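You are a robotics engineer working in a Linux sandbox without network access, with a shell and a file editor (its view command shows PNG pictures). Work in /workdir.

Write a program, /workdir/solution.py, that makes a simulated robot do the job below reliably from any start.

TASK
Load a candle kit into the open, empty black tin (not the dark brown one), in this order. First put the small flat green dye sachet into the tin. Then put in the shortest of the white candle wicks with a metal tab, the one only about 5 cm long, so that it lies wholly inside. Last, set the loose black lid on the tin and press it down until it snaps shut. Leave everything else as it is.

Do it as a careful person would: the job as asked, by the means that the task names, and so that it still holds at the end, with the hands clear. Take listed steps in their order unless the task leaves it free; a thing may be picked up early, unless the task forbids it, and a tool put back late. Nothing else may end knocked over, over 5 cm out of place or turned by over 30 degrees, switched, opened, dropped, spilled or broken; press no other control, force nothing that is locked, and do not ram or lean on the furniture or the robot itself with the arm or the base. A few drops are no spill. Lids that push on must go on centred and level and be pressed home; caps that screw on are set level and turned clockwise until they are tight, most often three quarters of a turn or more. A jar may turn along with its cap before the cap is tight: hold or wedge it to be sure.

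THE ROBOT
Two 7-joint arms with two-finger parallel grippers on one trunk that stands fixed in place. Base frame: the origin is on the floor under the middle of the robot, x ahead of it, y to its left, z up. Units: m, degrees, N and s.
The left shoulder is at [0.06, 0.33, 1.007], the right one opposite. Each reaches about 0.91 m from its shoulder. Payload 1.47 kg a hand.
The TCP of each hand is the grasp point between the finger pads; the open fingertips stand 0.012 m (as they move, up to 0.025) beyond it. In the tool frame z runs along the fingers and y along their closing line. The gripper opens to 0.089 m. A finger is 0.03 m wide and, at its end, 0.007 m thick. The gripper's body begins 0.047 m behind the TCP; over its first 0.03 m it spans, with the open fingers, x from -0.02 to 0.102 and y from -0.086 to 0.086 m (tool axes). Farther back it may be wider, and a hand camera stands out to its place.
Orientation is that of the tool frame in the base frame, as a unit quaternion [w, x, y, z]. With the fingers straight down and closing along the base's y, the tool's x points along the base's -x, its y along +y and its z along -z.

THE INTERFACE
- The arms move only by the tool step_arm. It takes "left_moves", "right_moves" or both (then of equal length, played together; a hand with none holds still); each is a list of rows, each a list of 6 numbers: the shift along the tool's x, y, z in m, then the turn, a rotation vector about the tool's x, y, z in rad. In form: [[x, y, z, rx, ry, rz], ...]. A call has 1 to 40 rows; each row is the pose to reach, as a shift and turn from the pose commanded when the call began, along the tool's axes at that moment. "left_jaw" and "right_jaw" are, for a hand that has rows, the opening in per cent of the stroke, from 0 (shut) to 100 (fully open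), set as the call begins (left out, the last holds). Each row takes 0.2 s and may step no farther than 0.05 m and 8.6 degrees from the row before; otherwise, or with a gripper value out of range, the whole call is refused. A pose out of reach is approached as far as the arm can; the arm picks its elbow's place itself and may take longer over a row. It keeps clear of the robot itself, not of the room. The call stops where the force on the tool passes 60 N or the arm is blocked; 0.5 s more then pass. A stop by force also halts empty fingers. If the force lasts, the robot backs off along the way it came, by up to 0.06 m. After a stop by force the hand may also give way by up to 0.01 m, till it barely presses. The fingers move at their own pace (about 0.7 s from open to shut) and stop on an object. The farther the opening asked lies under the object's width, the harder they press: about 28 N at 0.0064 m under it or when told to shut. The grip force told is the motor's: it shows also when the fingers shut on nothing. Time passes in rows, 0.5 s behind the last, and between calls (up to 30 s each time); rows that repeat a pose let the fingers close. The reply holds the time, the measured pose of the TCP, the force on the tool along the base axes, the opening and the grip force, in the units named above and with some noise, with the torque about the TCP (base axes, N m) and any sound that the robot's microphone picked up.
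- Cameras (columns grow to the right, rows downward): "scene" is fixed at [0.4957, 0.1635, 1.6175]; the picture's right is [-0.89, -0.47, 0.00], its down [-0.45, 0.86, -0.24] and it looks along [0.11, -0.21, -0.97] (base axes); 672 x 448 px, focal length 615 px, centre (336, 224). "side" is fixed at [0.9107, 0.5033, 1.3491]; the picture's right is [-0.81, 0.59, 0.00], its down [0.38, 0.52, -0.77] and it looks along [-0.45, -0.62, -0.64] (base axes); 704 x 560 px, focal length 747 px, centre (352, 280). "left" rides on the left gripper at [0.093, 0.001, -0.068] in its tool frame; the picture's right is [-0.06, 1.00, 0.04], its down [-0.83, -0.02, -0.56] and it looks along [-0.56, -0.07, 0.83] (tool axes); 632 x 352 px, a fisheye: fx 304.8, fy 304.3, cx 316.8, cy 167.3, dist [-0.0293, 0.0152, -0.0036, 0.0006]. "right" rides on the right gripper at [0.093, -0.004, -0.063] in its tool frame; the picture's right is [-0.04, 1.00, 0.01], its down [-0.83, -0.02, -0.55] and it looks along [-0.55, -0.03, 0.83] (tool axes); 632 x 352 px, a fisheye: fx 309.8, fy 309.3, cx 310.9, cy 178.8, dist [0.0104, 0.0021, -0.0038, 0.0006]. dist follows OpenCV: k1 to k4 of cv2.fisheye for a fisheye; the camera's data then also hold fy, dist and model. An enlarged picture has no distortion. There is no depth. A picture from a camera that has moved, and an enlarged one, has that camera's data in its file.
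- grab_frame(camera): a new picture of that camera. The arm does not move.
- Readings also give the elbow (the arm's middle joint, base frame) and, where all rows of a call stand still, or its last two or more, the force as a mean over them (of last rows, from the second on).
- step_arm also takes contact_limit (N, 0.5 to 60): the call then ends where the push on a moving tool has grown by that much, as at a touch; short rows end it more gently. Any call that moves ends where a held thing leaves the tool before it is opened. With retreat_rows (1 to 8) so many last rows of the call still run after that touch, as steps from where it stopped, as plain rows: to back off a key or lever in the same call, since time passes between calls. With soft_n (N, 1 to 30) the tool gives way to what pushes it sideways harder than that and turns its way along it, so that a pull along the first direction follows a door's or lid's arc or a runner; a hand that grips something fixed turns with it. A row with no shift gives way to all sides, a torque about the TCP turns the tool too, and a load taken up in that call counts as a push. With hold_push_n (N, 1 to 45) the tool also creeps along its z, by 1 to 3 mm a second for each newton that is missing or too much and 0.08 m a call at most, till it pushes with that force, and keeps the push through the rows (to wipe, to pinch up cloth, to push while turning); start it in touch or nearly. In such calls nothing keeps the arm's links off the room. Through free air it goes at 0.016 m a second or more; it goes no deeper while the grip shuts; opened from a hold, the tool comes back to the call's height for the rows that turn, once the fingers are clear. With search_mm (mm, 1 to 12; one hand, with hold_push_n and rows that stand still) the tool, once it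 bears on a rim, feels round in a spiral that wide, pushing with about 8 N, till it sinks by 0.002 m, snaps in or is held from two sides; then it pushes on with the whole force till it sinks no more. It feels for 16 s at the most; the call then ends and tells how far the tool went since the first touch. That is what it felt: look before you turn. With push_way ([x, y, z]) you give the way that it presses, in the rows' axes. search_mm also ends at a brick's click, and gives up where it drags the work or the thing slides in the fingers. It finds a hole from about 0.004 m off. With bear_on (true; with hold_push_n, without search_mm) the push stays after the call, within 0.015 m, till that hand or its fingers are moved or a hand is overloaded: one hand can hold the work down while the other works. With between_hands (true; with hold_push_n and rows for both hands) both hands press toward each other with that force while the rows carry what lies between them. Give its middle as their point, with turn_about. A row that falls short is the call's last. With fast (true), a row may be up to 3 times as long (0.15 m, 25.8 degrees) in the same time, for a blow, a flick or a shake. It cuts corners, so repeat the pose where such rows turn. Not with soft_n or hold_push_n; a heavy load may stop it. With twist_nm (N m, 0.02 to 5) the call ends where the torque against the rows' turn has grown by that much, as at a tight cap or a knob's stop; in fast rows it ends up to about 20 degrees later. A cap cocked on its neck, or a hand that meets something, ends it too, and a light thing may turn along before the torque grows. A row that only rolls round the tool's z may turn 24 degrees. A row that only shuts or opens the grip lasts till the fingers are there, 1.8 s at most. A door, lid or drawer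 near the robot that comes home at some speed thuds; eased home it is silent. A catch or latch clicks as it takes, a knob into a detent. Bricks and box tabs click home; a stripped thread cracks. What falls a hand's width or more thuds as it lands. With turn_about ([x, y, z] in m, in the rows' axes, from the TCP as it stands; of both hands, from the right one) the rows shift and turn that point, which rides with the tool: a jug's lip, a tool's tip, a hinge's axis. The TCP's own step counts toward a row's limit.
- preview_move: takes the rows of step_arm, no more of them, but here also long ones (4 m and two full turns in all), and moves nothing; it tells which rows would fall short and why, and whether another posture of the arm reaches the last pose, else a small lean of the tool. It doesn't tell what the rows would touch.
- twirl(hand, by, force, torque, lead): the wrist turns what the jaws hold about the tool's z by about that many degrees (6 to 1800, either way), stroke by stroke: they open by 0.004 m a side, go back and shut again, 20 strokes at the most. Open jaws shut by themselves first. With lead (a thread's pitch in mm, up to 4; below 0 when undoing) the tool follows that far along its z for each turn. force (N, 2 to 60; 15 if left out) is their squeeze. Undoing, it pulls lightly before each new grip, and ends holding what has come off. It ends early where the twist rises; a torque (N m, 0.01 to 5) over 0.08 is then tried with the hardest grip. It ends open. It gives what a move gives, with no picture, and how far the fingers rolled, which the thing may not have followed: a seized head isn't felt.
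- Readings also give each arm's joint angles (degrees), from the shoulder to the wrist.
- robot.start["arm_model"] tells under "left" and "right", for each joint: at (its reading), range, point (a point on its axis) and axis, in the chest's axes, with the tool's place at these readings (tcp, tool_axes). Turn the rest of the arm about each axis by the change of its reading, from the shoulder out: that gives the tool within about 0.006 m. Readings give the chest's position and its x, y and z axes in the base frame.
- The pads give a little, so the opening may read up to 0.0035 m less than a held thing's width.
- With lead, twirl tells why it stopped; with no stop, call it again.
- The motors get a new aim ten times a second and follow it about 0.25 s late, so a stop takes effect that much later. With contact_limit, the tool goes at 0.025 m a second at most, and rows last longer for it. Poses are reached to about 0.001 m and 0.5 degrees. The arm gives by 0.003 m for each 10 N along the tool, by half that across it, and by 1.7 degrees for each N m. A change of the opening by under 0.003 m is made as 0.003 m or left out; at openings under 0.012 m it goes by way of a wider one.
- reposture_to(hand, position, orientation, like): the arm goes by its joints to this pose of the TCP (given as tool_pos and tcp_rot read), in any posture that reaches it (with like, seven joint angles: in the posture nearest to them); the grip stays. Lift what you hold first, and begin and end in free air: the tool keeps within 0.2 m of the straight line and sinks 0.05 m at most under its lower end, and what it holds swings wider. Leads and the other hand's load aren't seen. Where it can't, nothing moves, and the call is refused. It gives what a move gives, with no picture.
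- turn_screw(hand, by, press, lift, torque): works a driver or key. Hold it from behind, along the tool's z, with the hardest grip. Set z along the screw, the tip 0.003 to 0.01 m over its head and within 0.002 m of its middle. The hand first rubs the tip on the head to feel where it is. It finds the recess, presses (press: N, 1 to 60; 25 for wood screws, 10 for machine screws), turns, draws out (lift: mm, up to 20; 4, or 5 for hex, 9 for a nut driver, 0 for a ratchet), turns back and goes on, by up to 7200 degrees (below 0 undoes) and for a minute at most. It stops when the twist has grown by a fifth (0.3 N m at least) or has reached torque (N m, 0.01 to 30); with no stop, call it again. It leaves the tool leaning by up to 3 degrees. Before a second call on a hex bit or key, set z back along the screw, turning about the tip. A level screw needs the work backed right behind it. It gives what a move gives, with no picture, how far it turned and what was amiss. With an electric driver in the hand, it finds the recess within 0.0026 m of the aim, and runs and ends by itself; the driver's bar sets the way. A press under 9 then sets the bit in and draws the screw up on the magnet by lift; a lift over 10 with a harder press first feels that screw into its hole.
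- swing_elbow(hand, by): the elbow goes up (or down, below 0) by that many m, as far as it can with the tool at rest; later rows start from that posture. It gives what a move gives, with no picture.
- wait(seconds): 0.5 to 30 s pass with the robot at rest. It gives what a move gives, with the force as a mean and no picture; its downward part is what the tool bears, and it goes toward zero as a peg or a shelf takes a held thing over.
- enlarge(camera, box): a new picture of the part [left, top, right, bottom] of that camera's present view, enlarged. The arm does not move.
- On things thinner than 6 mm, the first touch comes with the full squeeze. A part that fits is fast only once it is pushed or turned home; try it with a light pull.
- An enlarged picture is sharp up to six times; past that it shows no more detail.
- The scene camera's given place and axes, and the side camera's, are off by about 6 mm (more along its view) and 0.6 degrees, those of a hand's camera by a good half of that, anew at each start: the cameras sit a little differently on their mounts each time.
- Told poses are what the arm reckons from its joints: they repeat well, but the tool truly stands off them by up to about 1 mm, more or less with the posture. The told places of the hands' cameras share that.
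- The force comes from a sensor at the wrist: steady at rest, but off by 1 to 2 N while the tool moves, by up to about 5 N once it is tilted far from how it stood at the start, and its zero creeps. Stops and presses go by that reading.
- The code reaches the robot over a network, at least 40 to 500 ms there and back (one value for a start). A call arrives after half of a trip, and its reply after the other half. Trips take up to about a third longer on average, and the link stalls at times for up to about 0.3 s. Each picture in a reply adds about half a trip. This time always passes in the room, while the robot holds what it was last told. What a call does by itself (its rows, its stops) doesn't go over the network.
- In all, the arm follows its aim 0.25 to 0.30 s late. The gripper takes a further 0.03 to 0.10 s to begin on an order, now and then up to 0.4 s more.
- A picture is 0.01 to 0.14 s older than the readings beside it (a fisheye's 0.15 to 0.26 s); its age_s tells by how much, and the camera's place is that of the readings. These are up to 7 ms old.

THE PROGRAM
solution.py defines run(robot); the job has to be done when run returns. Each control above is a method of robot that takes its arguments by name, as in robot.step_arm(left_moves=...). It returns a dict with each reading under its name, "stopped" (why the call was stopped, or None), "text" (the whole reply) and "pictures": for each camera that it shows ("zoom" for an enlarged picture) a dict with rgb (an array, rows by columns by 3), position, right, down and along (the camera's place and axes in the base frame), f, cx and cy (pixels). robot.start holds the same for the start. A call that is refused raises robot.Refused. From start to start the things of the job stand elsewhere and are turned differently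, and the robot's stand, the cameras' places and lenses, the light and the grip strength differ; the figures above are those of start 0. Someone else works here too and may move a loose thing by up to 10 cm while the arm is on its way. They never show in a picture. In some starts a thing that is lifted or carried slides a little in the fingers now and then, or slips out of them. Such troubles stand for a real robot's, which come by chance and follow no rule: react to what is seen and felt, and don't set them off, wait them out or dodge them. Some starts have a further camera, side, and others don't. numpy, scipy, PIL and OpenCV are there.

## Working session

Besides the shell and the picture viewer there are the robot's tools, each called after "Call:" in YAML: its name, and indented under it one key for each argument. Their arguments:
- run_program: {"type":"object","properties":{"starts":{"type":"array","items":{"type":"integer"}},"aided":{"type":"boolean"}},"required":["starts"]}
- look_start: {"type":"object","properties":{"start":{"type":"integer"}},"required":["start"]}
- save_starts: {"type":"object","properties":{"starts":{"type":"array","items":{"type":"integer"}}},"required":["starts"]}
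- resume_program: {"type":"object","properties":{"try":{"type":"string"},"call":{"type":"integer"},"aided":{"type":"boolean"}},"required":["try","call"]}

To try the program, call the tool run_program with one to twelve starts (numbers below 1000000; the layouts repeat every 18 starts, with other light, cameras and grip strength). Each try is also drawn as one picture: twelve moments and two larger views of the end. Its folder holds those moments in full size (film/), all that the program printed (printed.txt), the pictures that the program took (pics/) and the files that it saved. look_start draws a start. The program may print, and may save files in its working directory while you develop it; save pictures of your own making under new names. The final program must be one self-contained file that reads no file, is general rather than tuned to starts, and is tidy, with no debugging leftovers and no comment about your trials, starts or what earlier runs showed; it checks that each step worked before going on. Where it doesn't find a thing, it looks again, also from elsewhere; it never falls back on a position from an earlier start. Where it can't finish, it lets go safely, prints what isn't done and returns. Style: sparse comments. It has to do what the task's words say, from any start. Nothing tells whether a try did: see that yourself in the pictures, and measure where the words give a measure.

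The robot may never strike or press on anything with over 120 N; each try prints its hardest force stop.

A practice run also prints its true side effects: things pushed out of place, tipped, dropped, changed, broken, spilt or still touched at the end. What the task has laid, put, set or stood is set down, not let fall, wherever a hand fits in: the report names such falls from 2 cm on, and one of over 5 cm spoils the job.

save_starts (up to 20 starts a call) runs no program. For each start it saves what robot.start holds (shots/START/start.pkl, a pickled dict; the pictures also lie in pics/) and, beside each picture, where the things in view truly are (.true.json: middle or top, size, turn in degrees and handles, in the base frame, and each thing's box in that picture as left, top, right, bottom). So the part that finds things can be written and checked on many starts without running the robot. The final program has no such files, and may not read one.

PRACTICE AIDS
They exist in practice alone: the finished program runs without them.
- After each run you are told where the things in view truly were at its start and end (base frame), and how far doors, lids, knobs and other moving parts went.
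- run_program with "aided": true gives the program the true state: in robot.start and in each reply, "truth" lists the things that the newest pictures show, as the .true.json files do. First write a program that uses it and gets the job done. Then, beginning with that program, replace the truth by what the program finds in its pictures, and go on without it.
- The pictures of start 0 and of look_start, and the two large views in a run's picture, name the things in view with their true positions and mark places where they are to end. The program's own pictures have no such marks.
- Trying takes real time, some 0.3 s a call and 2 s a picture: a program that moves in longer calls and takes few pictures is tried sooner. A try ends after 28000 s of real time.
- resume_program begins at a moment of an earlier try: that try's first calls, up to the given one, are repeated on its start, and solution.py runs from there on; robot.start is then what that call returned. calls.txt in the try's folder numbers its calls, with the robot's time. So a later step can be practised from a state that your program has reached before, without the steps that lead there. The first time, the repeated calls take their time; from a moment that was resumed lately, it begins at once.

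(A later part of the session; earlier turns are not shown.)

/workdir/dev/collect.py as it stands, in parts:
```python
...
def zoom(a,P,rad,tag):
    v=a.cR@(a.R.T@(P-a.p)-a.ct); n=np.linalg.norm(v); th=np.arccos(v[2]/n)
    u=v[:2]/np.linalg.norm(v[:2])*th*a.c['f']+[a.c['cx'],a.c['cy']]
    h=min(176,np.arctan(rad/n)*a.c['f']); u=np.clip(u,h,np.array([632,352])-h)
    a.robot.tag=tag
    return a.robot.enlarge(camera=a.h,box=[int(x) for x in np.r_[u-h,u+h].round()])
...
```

```bash
cd /workdir; ls runs/063_start145/film; ls runs/063_start145/pics | wc -l; ls runs/063_start145/pics | tail -12; cat mont.py | head -30; cat runs/063_start145/calls.txt | awk '{printf "%s:%s:%s  ", $1,$2,$4} END{print ""}'; python -c "
from PIL import Image; import glob
for f in sorted(glob.glob('runs/063_start145/film/*.png'))[-3:]: print(f, Image.open(f).size)
print(Image.open('runs/063_start145/film.png').size)"
```

```text
00_0s.png
01_20s.png
02_55s.png
03_72s.png
04_105s.png
05_135s.png
06_171s.png
07_204s.png
08_257s.png
09_288s.png
10_365s.png
11_432s.png
124
195_zoom.json
195_zoom.png
197_zoom.json
197_zoom.png
203_zoom.json
203_zoom.png
208_zoom.json
208_zoom.png
209_zoom.json
209_zoom.png
225_zoom.json
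225_zoom.png
import sys,cv2,numpy as np,os
def mont(files,out,cols=2,w=None,label=True):
    ims=[cv2.imread(f) if isinstance(f,str) else f for f in files]
    if w: ims=[cv2.resize(m,(w,int(m.shape[0]*w/m.shape[1])),interpolation=cv2.INTER_AREA) for m in ims]
    H=max(m.shape[0] for m in ims);W=max(m.shape[1] for m in ims)
    rows=(len(ims)+cols-1)//cols
    o=np.zeros((rows*H,cols*W,3),np.uint8)
    for i,m in enumerate(ims):
        m=m.copy()
        if label and isinstance(files[i],str): cv2.putText(m,'/'.join(files[i].split('/')[-3::2])[:-4],(5,16),0,0.5,(0,255,255),1)
        o[i//cols*H:i//cols*H+m.shape[0],i%cols*W:i%cols*W+m.shape[1]]=m
    cv2.imwrite(out,o)
if __name__=='__main__':
    mont(sys.argv[4:],sys.argv[1],int(sys.argv[2]),int(sys.argv[3]) or None)
1:4.1:reposture_to  2:7.9:reposture_to  3:8.2:grab_frame  4:14.3:step_arm  5:14.5:grab_frame  6:14.9:enlarge  7:18.9:step_arm  8:19.2:grab_frame  9:19.6:enlarge  10:21.9:step_arm  11:22.2:grab_frame  12:22.6:enlarge  13:24.9:step_arm  14:25.2:grab_frame  15:25.6:enlarge  16:28.0:step_arm  17:28.2:grab_frame  18:28.6:enlarge  19:32.8:step_arm  20:33.1:grab_frame  21:33.5:enlarge  22:48.5:step_arm  23:48.8:enlarge  24:51.0:step_arm  25:51.3:enlarge  26:54.6:step_arm  27:56.9:reposture_to  28:61.1:step_arm  29:61.4:grab_frame  30:61.8:enlarge  31:65.8:step_arm  32:66.0:grab_frame  33:66.4:enlarge  34:68.8:step_arm  35:69.1:grab_frame  36:69.5:enlarge  37:71.8:step_arm  38:72.1:grab_frame  39:72.5:enlarge  40:74.8:step_arm  41:75.1:grab_frame  42:75.5:enlarge  43:79.5:step_arm  44:79.7:grab_frame  45:80.1:enlarge  46:93.3:step_arm  47:93.5:enlarge  48:96.2:step_arm  49:96.5:enlarge  50:99.3:step_arm  51:99.5:enlarge  52:102.0:step_arm  53:102.3:enlarge  54:104.8:step_arm  55:108.9:step_arm  56:110.3:step_arm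  57:111.9:step_arm  58:113.5:step_arm  59:115.4:step_arm  60:115.6:enlarge  61:118.8:step_arm  62:126.7:step_arm  63:127.8:step_arm  64:131.0:step_arm  65:132.5:step_arm  66:134.5:step_arm  67:136.2:step_arm  68:138.8:step_arm  69:139.0:enlarge  70:141.4:step_arm  71:141.7:enlarge  72:144.2:step_arm  73:144.5:enlarge  74:147.5:step_arm  75:152.1:step_arm  76:155.4:step_arm  77:156.6:step_arm  78:159.0:step_arm  79:161.0:step_arm  80:162.8:step_arm  81:164.5:step_arm  82:167.6:step_arm  83:167.8:enlarge  84:171.2:step_arm  85:177.6:step_arm  86:179.8:step_arm  87:181.2:step_arm  88:183.0:step_arm  89:184.7:step_arm  90:186.9:step_arm  91:187.1:enlarge  92:189.4:step_arm  93:189.7:enlarge  94:191.8:step_arm  95:193.7:reposture_to  96:194.0:grab_frame  97:198.9:step_arm  98:199.2:enlarge  99:201.4:step_arm  100:201.7:enlarge  101:204.4:step_arm  102:204.6:enlarge  103:207.9:step_arm  104:215.7:step_arm  105:216.7:step_arm  106:219.9:step_arm  107:221.4:step_arm  108:223.4:step_arm  109:225.1:step_arm  110:227.7:step_arm  111:227.9:enlarge  112:230.2:step_arm  113:230.5:enlarge  114:233.2:step_arm  115:233.5:enlarge  116:236.5:step_arm  117:241.1:step_arm  118:244.3:step_arm  119:245.6:step_arm  120:248.0:step_arm  121:250.0:step_arm  122:251.8:step_arm  123:253.6:step_arm  124:256.6:step_arm  125:256.9:enlarge  126:259.7:step_arm  127:261.7:step_arm  128:263.3:step_arm  129:265.1:step_arm  130:267.1:step_arm  131:267.5:enlarge  132:270.5:step_arm  133:272.4:reposture_to  134:272.7:grab_frame  135:276.9:step_arm  136:277.2:enlarge  137:279.6:step_arm  138:279.8:enlarge  139:283.2:step_arm  140:287.8:step_arm  141:290.6:step_arm  142:291.8:step_arm  143:293.8:step_arm  144:295.2:step_arm  145:297.0:step_arm  146:300.6:step_arm  147:300.9:enlarge  148:302.4:step_arm  149:304.9:step_arm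  150:306.5:step_arm  151:308.7:step_arm  152:311.4:step_arm  153:312.4:step_arm  154:314.8:step_arm  155:317.2:step_arm  156:319.1:step_arm  157:321.3:step_arm  158:321.6:enlarge  159:325.0:step_arm  160:327.8:reposture_to  161:332.3:step_arm  162:332.6:enlarge  163:334.8:step_arm  164:335.1:enlarge  165:337.9:step_arm  166:342.5:step_arm  167:346.4:step_arm  168:348.2:step_arm  169:348.5:enlarge  170:350.7:step_arm  171:352.1:step_arm  172:353.7:step_arm  173:357.5:step_arm  174:357.8:enlarge  175:358.2:enlarge  176:360.4:step_arm  177:365.2:step_arm  178:366.3:step_arm  179:368.9:step_arm  180:370.7:step_arm  181:373.3:step_arm  182:376.0:step_arm  183:377.1:step_arm  184:378.5:step_arm  185:380.5:step_arm  186:382.3:step_arm  187:383.6:step_arm  188:385.8:step_arm  189:386.1:enlarge  190:389.0:step_arm  191:391.8:step_arm  192:396.4:step_arm  193:398.2:step_arm  194:400.1:step_arm  195:402.0:step_arm  196:403.8:step_arm  197:405.6:step_arm  198:407.4:step_arm  199:409.2:step_arm  200:411.1:step_arm  201:412.9:step_arm  202:414.7:step_arm  203:418.4:step_arm  204:424.8:step_arm  205:426.2:step_arm  206:427.5:step_arm  207:429.4:step_arm  208:431.8:reposture_to  
runs/063_start145/film/09_288s.png (640, 400)
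runs/063_start145/film/10_365s.png (640, 400)
runs/063_start145/film/11_432s.png (640, 400)
(1280, 1000)
```

View /workdir/runs/063_start145/film.png

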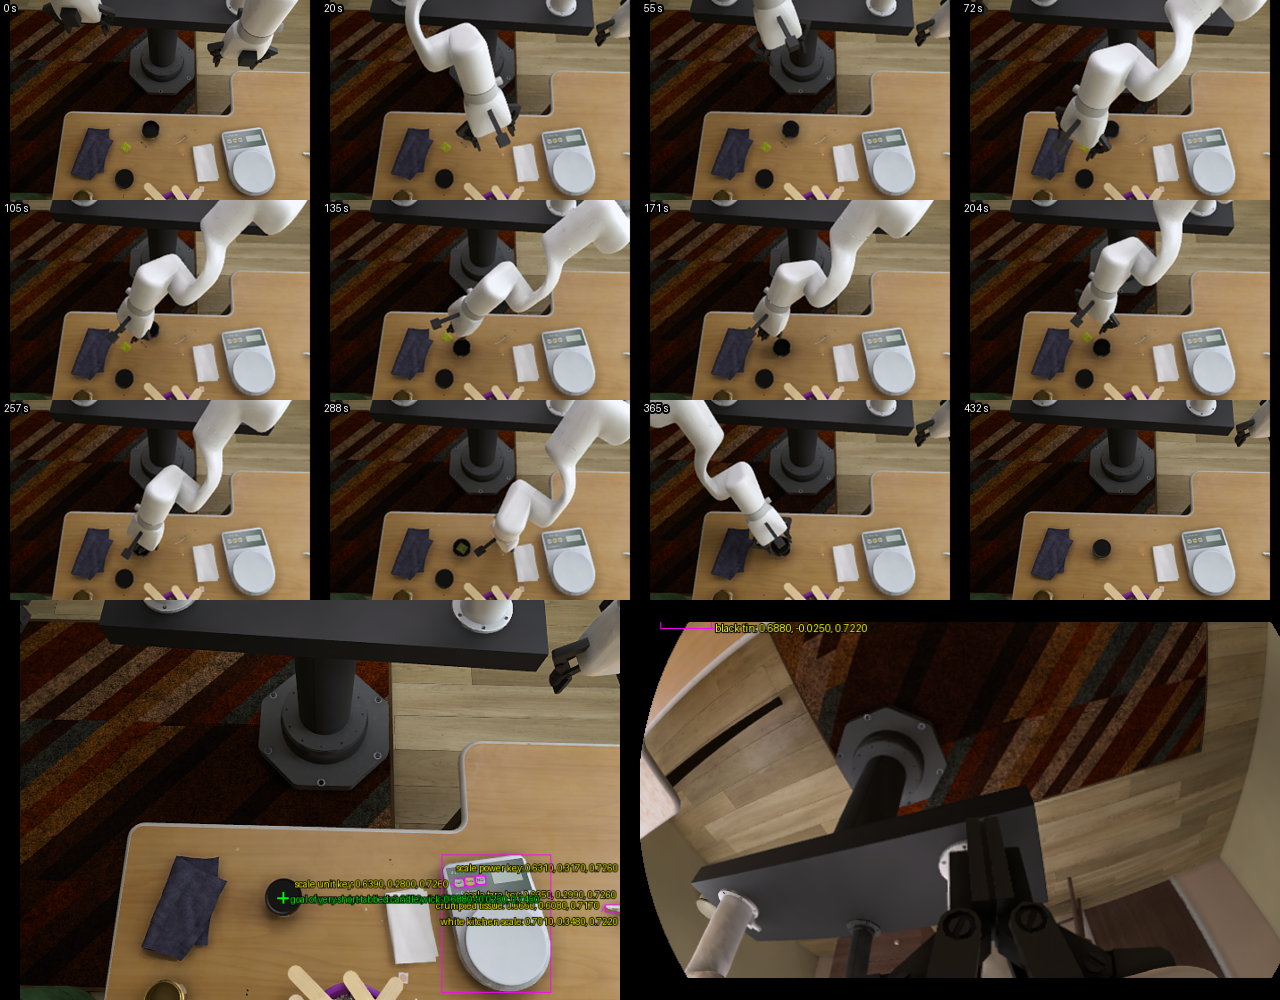

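```bash
cd /workdir; python mont.py /tmp/m145.png 8 190 $(ls runs/063_start145/pics/*zoom.png | tail -n +21); python mont.py /tmp/m152.png 8 190 $(ls runs/063_start152/pics/*zoom.png | tail -n +7); tail -22 runs/062_start132/calls.txt
```

```text
92 167.8 s step_arm
93 168.6 s step_arm
94 169.9 s step_arm
95 171.7 s step_arm
96 173.3 s step_arm
97 174.4 s step_arm
98 177.2 s step_arm
99 177.3 s enlarge
100 179.9 s step_arm
101 182.6 s step_arm
102 186.7 s step_arm
103 188.4 s step_arm
104 190.0 s step_arm
105 191.7 s step_arm
106 193.3 s step_arm
107 194.9 s step_arm
108 196.6 s step_arm
109 199.8 s step_arm
110 201.1 s step_arm
111 202.3 s step_arm
112 203.7 s step_arm
113 205.3 s reposture_to
```

View /tmp/m145.png

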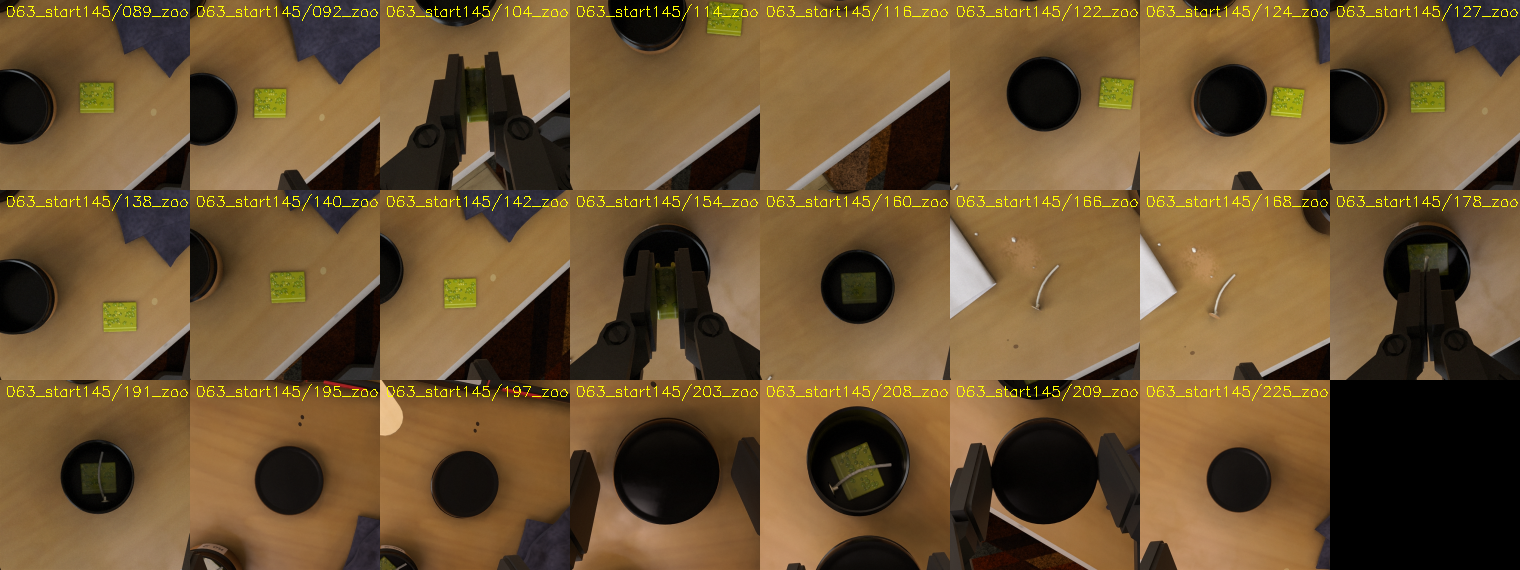

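View /tmp/m152.png

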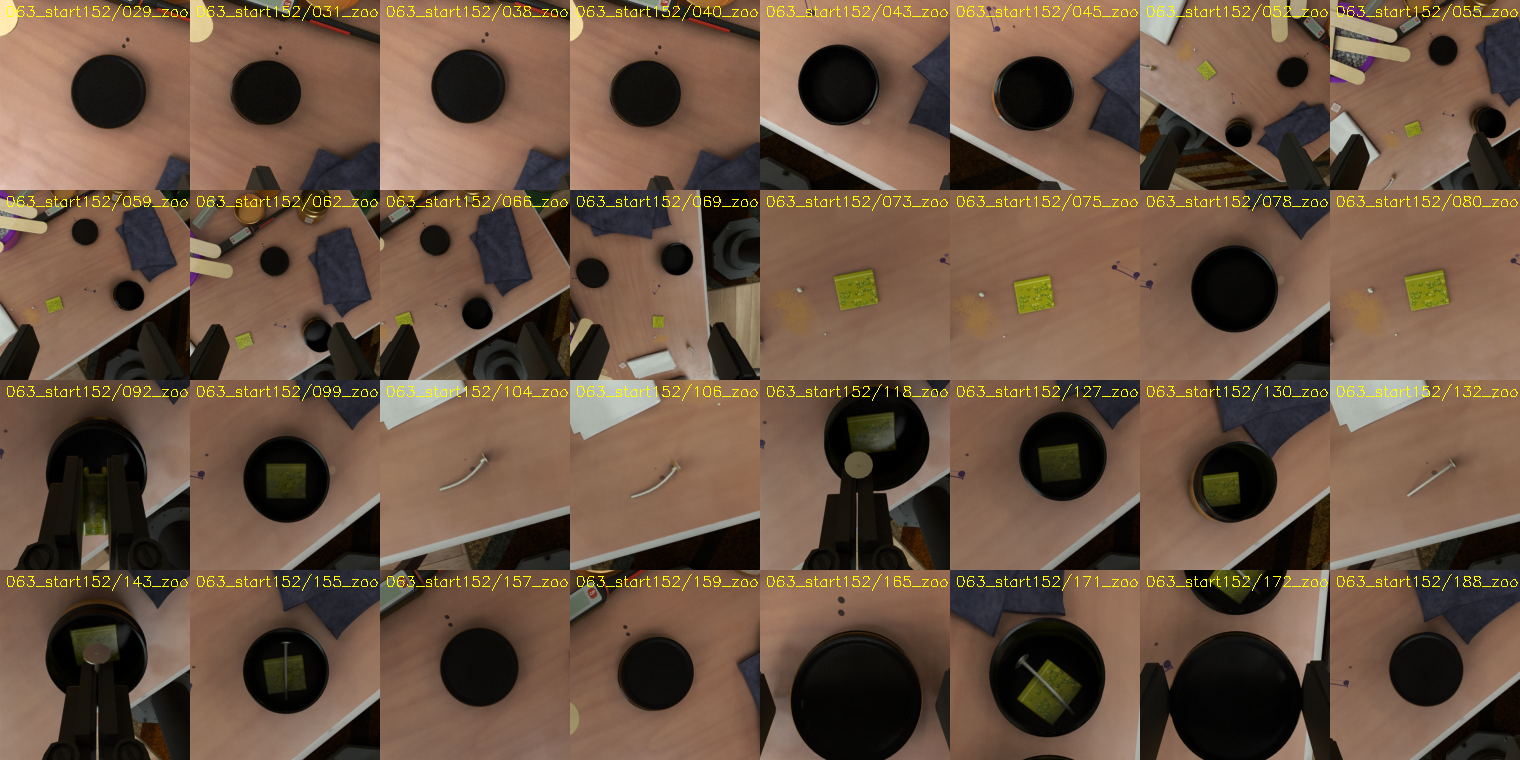

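```bash
cd /workdir; python - <<'E'
import glob,cv2,numpy as np,json
from mont import mont
import solution as S
ims=[]
for d in sorted(glob.glob('runs/063_start*')):
    z=sorted(glob.glob(d+'/pics/*zoom.png'))
    for f in (z[-3],z[-1]):
        m=cv2.resize(cv2.imread(f),(200,200),interpolation=cv2.INTER_AREA); m=(255*(m/255.)**0.7).astype(np.uint8)
        cv2.putText(m,d[-3:],(3,14),0,0.5,(0,255,255),1); ims.append(m)
    e=cv2.imread(sorted(glob.glob(d+'/film/*.png'))[-1])
    ims.append(cv2.resize(e,(320,200),interpolation=cv2.INTER_AREA))
rows=[np.hstack(ims[i:i+6]) for i in range(0,len(ims),6)]
cv2.imwrite('/tmp/ends.png',np.vstack(rows))
E
```

```text
(no output)
```

View /tmp/ends.png

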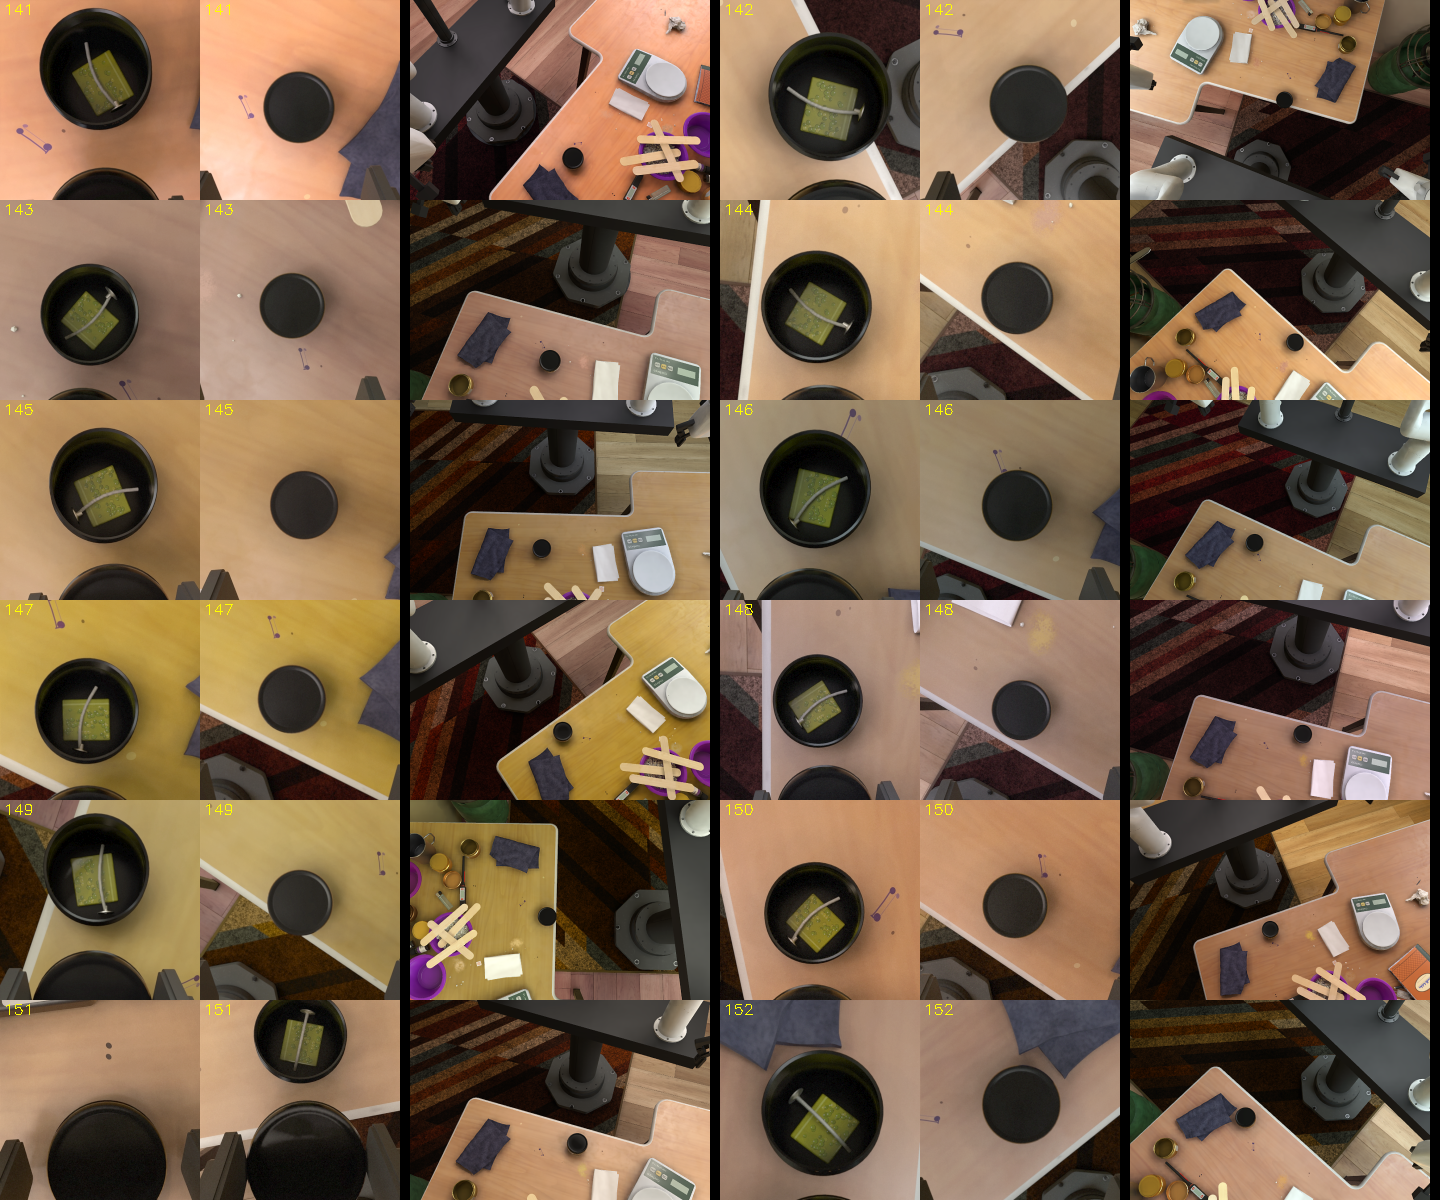

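```bash
cd /workdir; cat > dev/seq.py <<'E'
import glob,cv2,numpy as np,os,sys
rows=[]
for d in sys.argv[1:]:
    z=[f for f in sorted(glob.glob(d+'/pics/*zoom.png'))]
    calls=[l.split()[3] for l in open(d+'/calls.txt')]
    prev=[calls[i-1] for i,c in enumerate(calls) if c=='enlarge']
    z=[f for f,p in zip(z,prev) if p!='grab_frame']
    ims=[(255*(cv2.resize(cv2.imread(f),(76,76),interpolation=cv2.INTER_AREA)/255.)**0.7).astype(np.uint8) for f in z]
    print(d,len(z),len(calls))
    cv2.putText(ims[0],d[-3:],(3,14),0,0.5,(0,255,255),1)
    for i in range(0,len(ims),22):
        r=ims[i:i+22]; rows.append(np.hstack(r+[np.zeros((76,76,3),np.uint8)]*(22-len(r))))
cv2.imwrite('/tmp/seq.png',np.vstack(rows))
E
python dev/seq.py runs/062_start132 runs/063_start14[1-46-9] runs/063_start15[01]
```

```text
runs/062_start132 16 113
runs/063_start141 18 135
runs/063_start142 22 145
runs/063_start143 20 158
runs/063_start144 22 145
runs/063_start146 22 152
runs/063_start147 18 116
runs/063_start148 20 127
runs/063_start149 18 142
runs/063_start150 16 114
runs/063_start151 19 120
```

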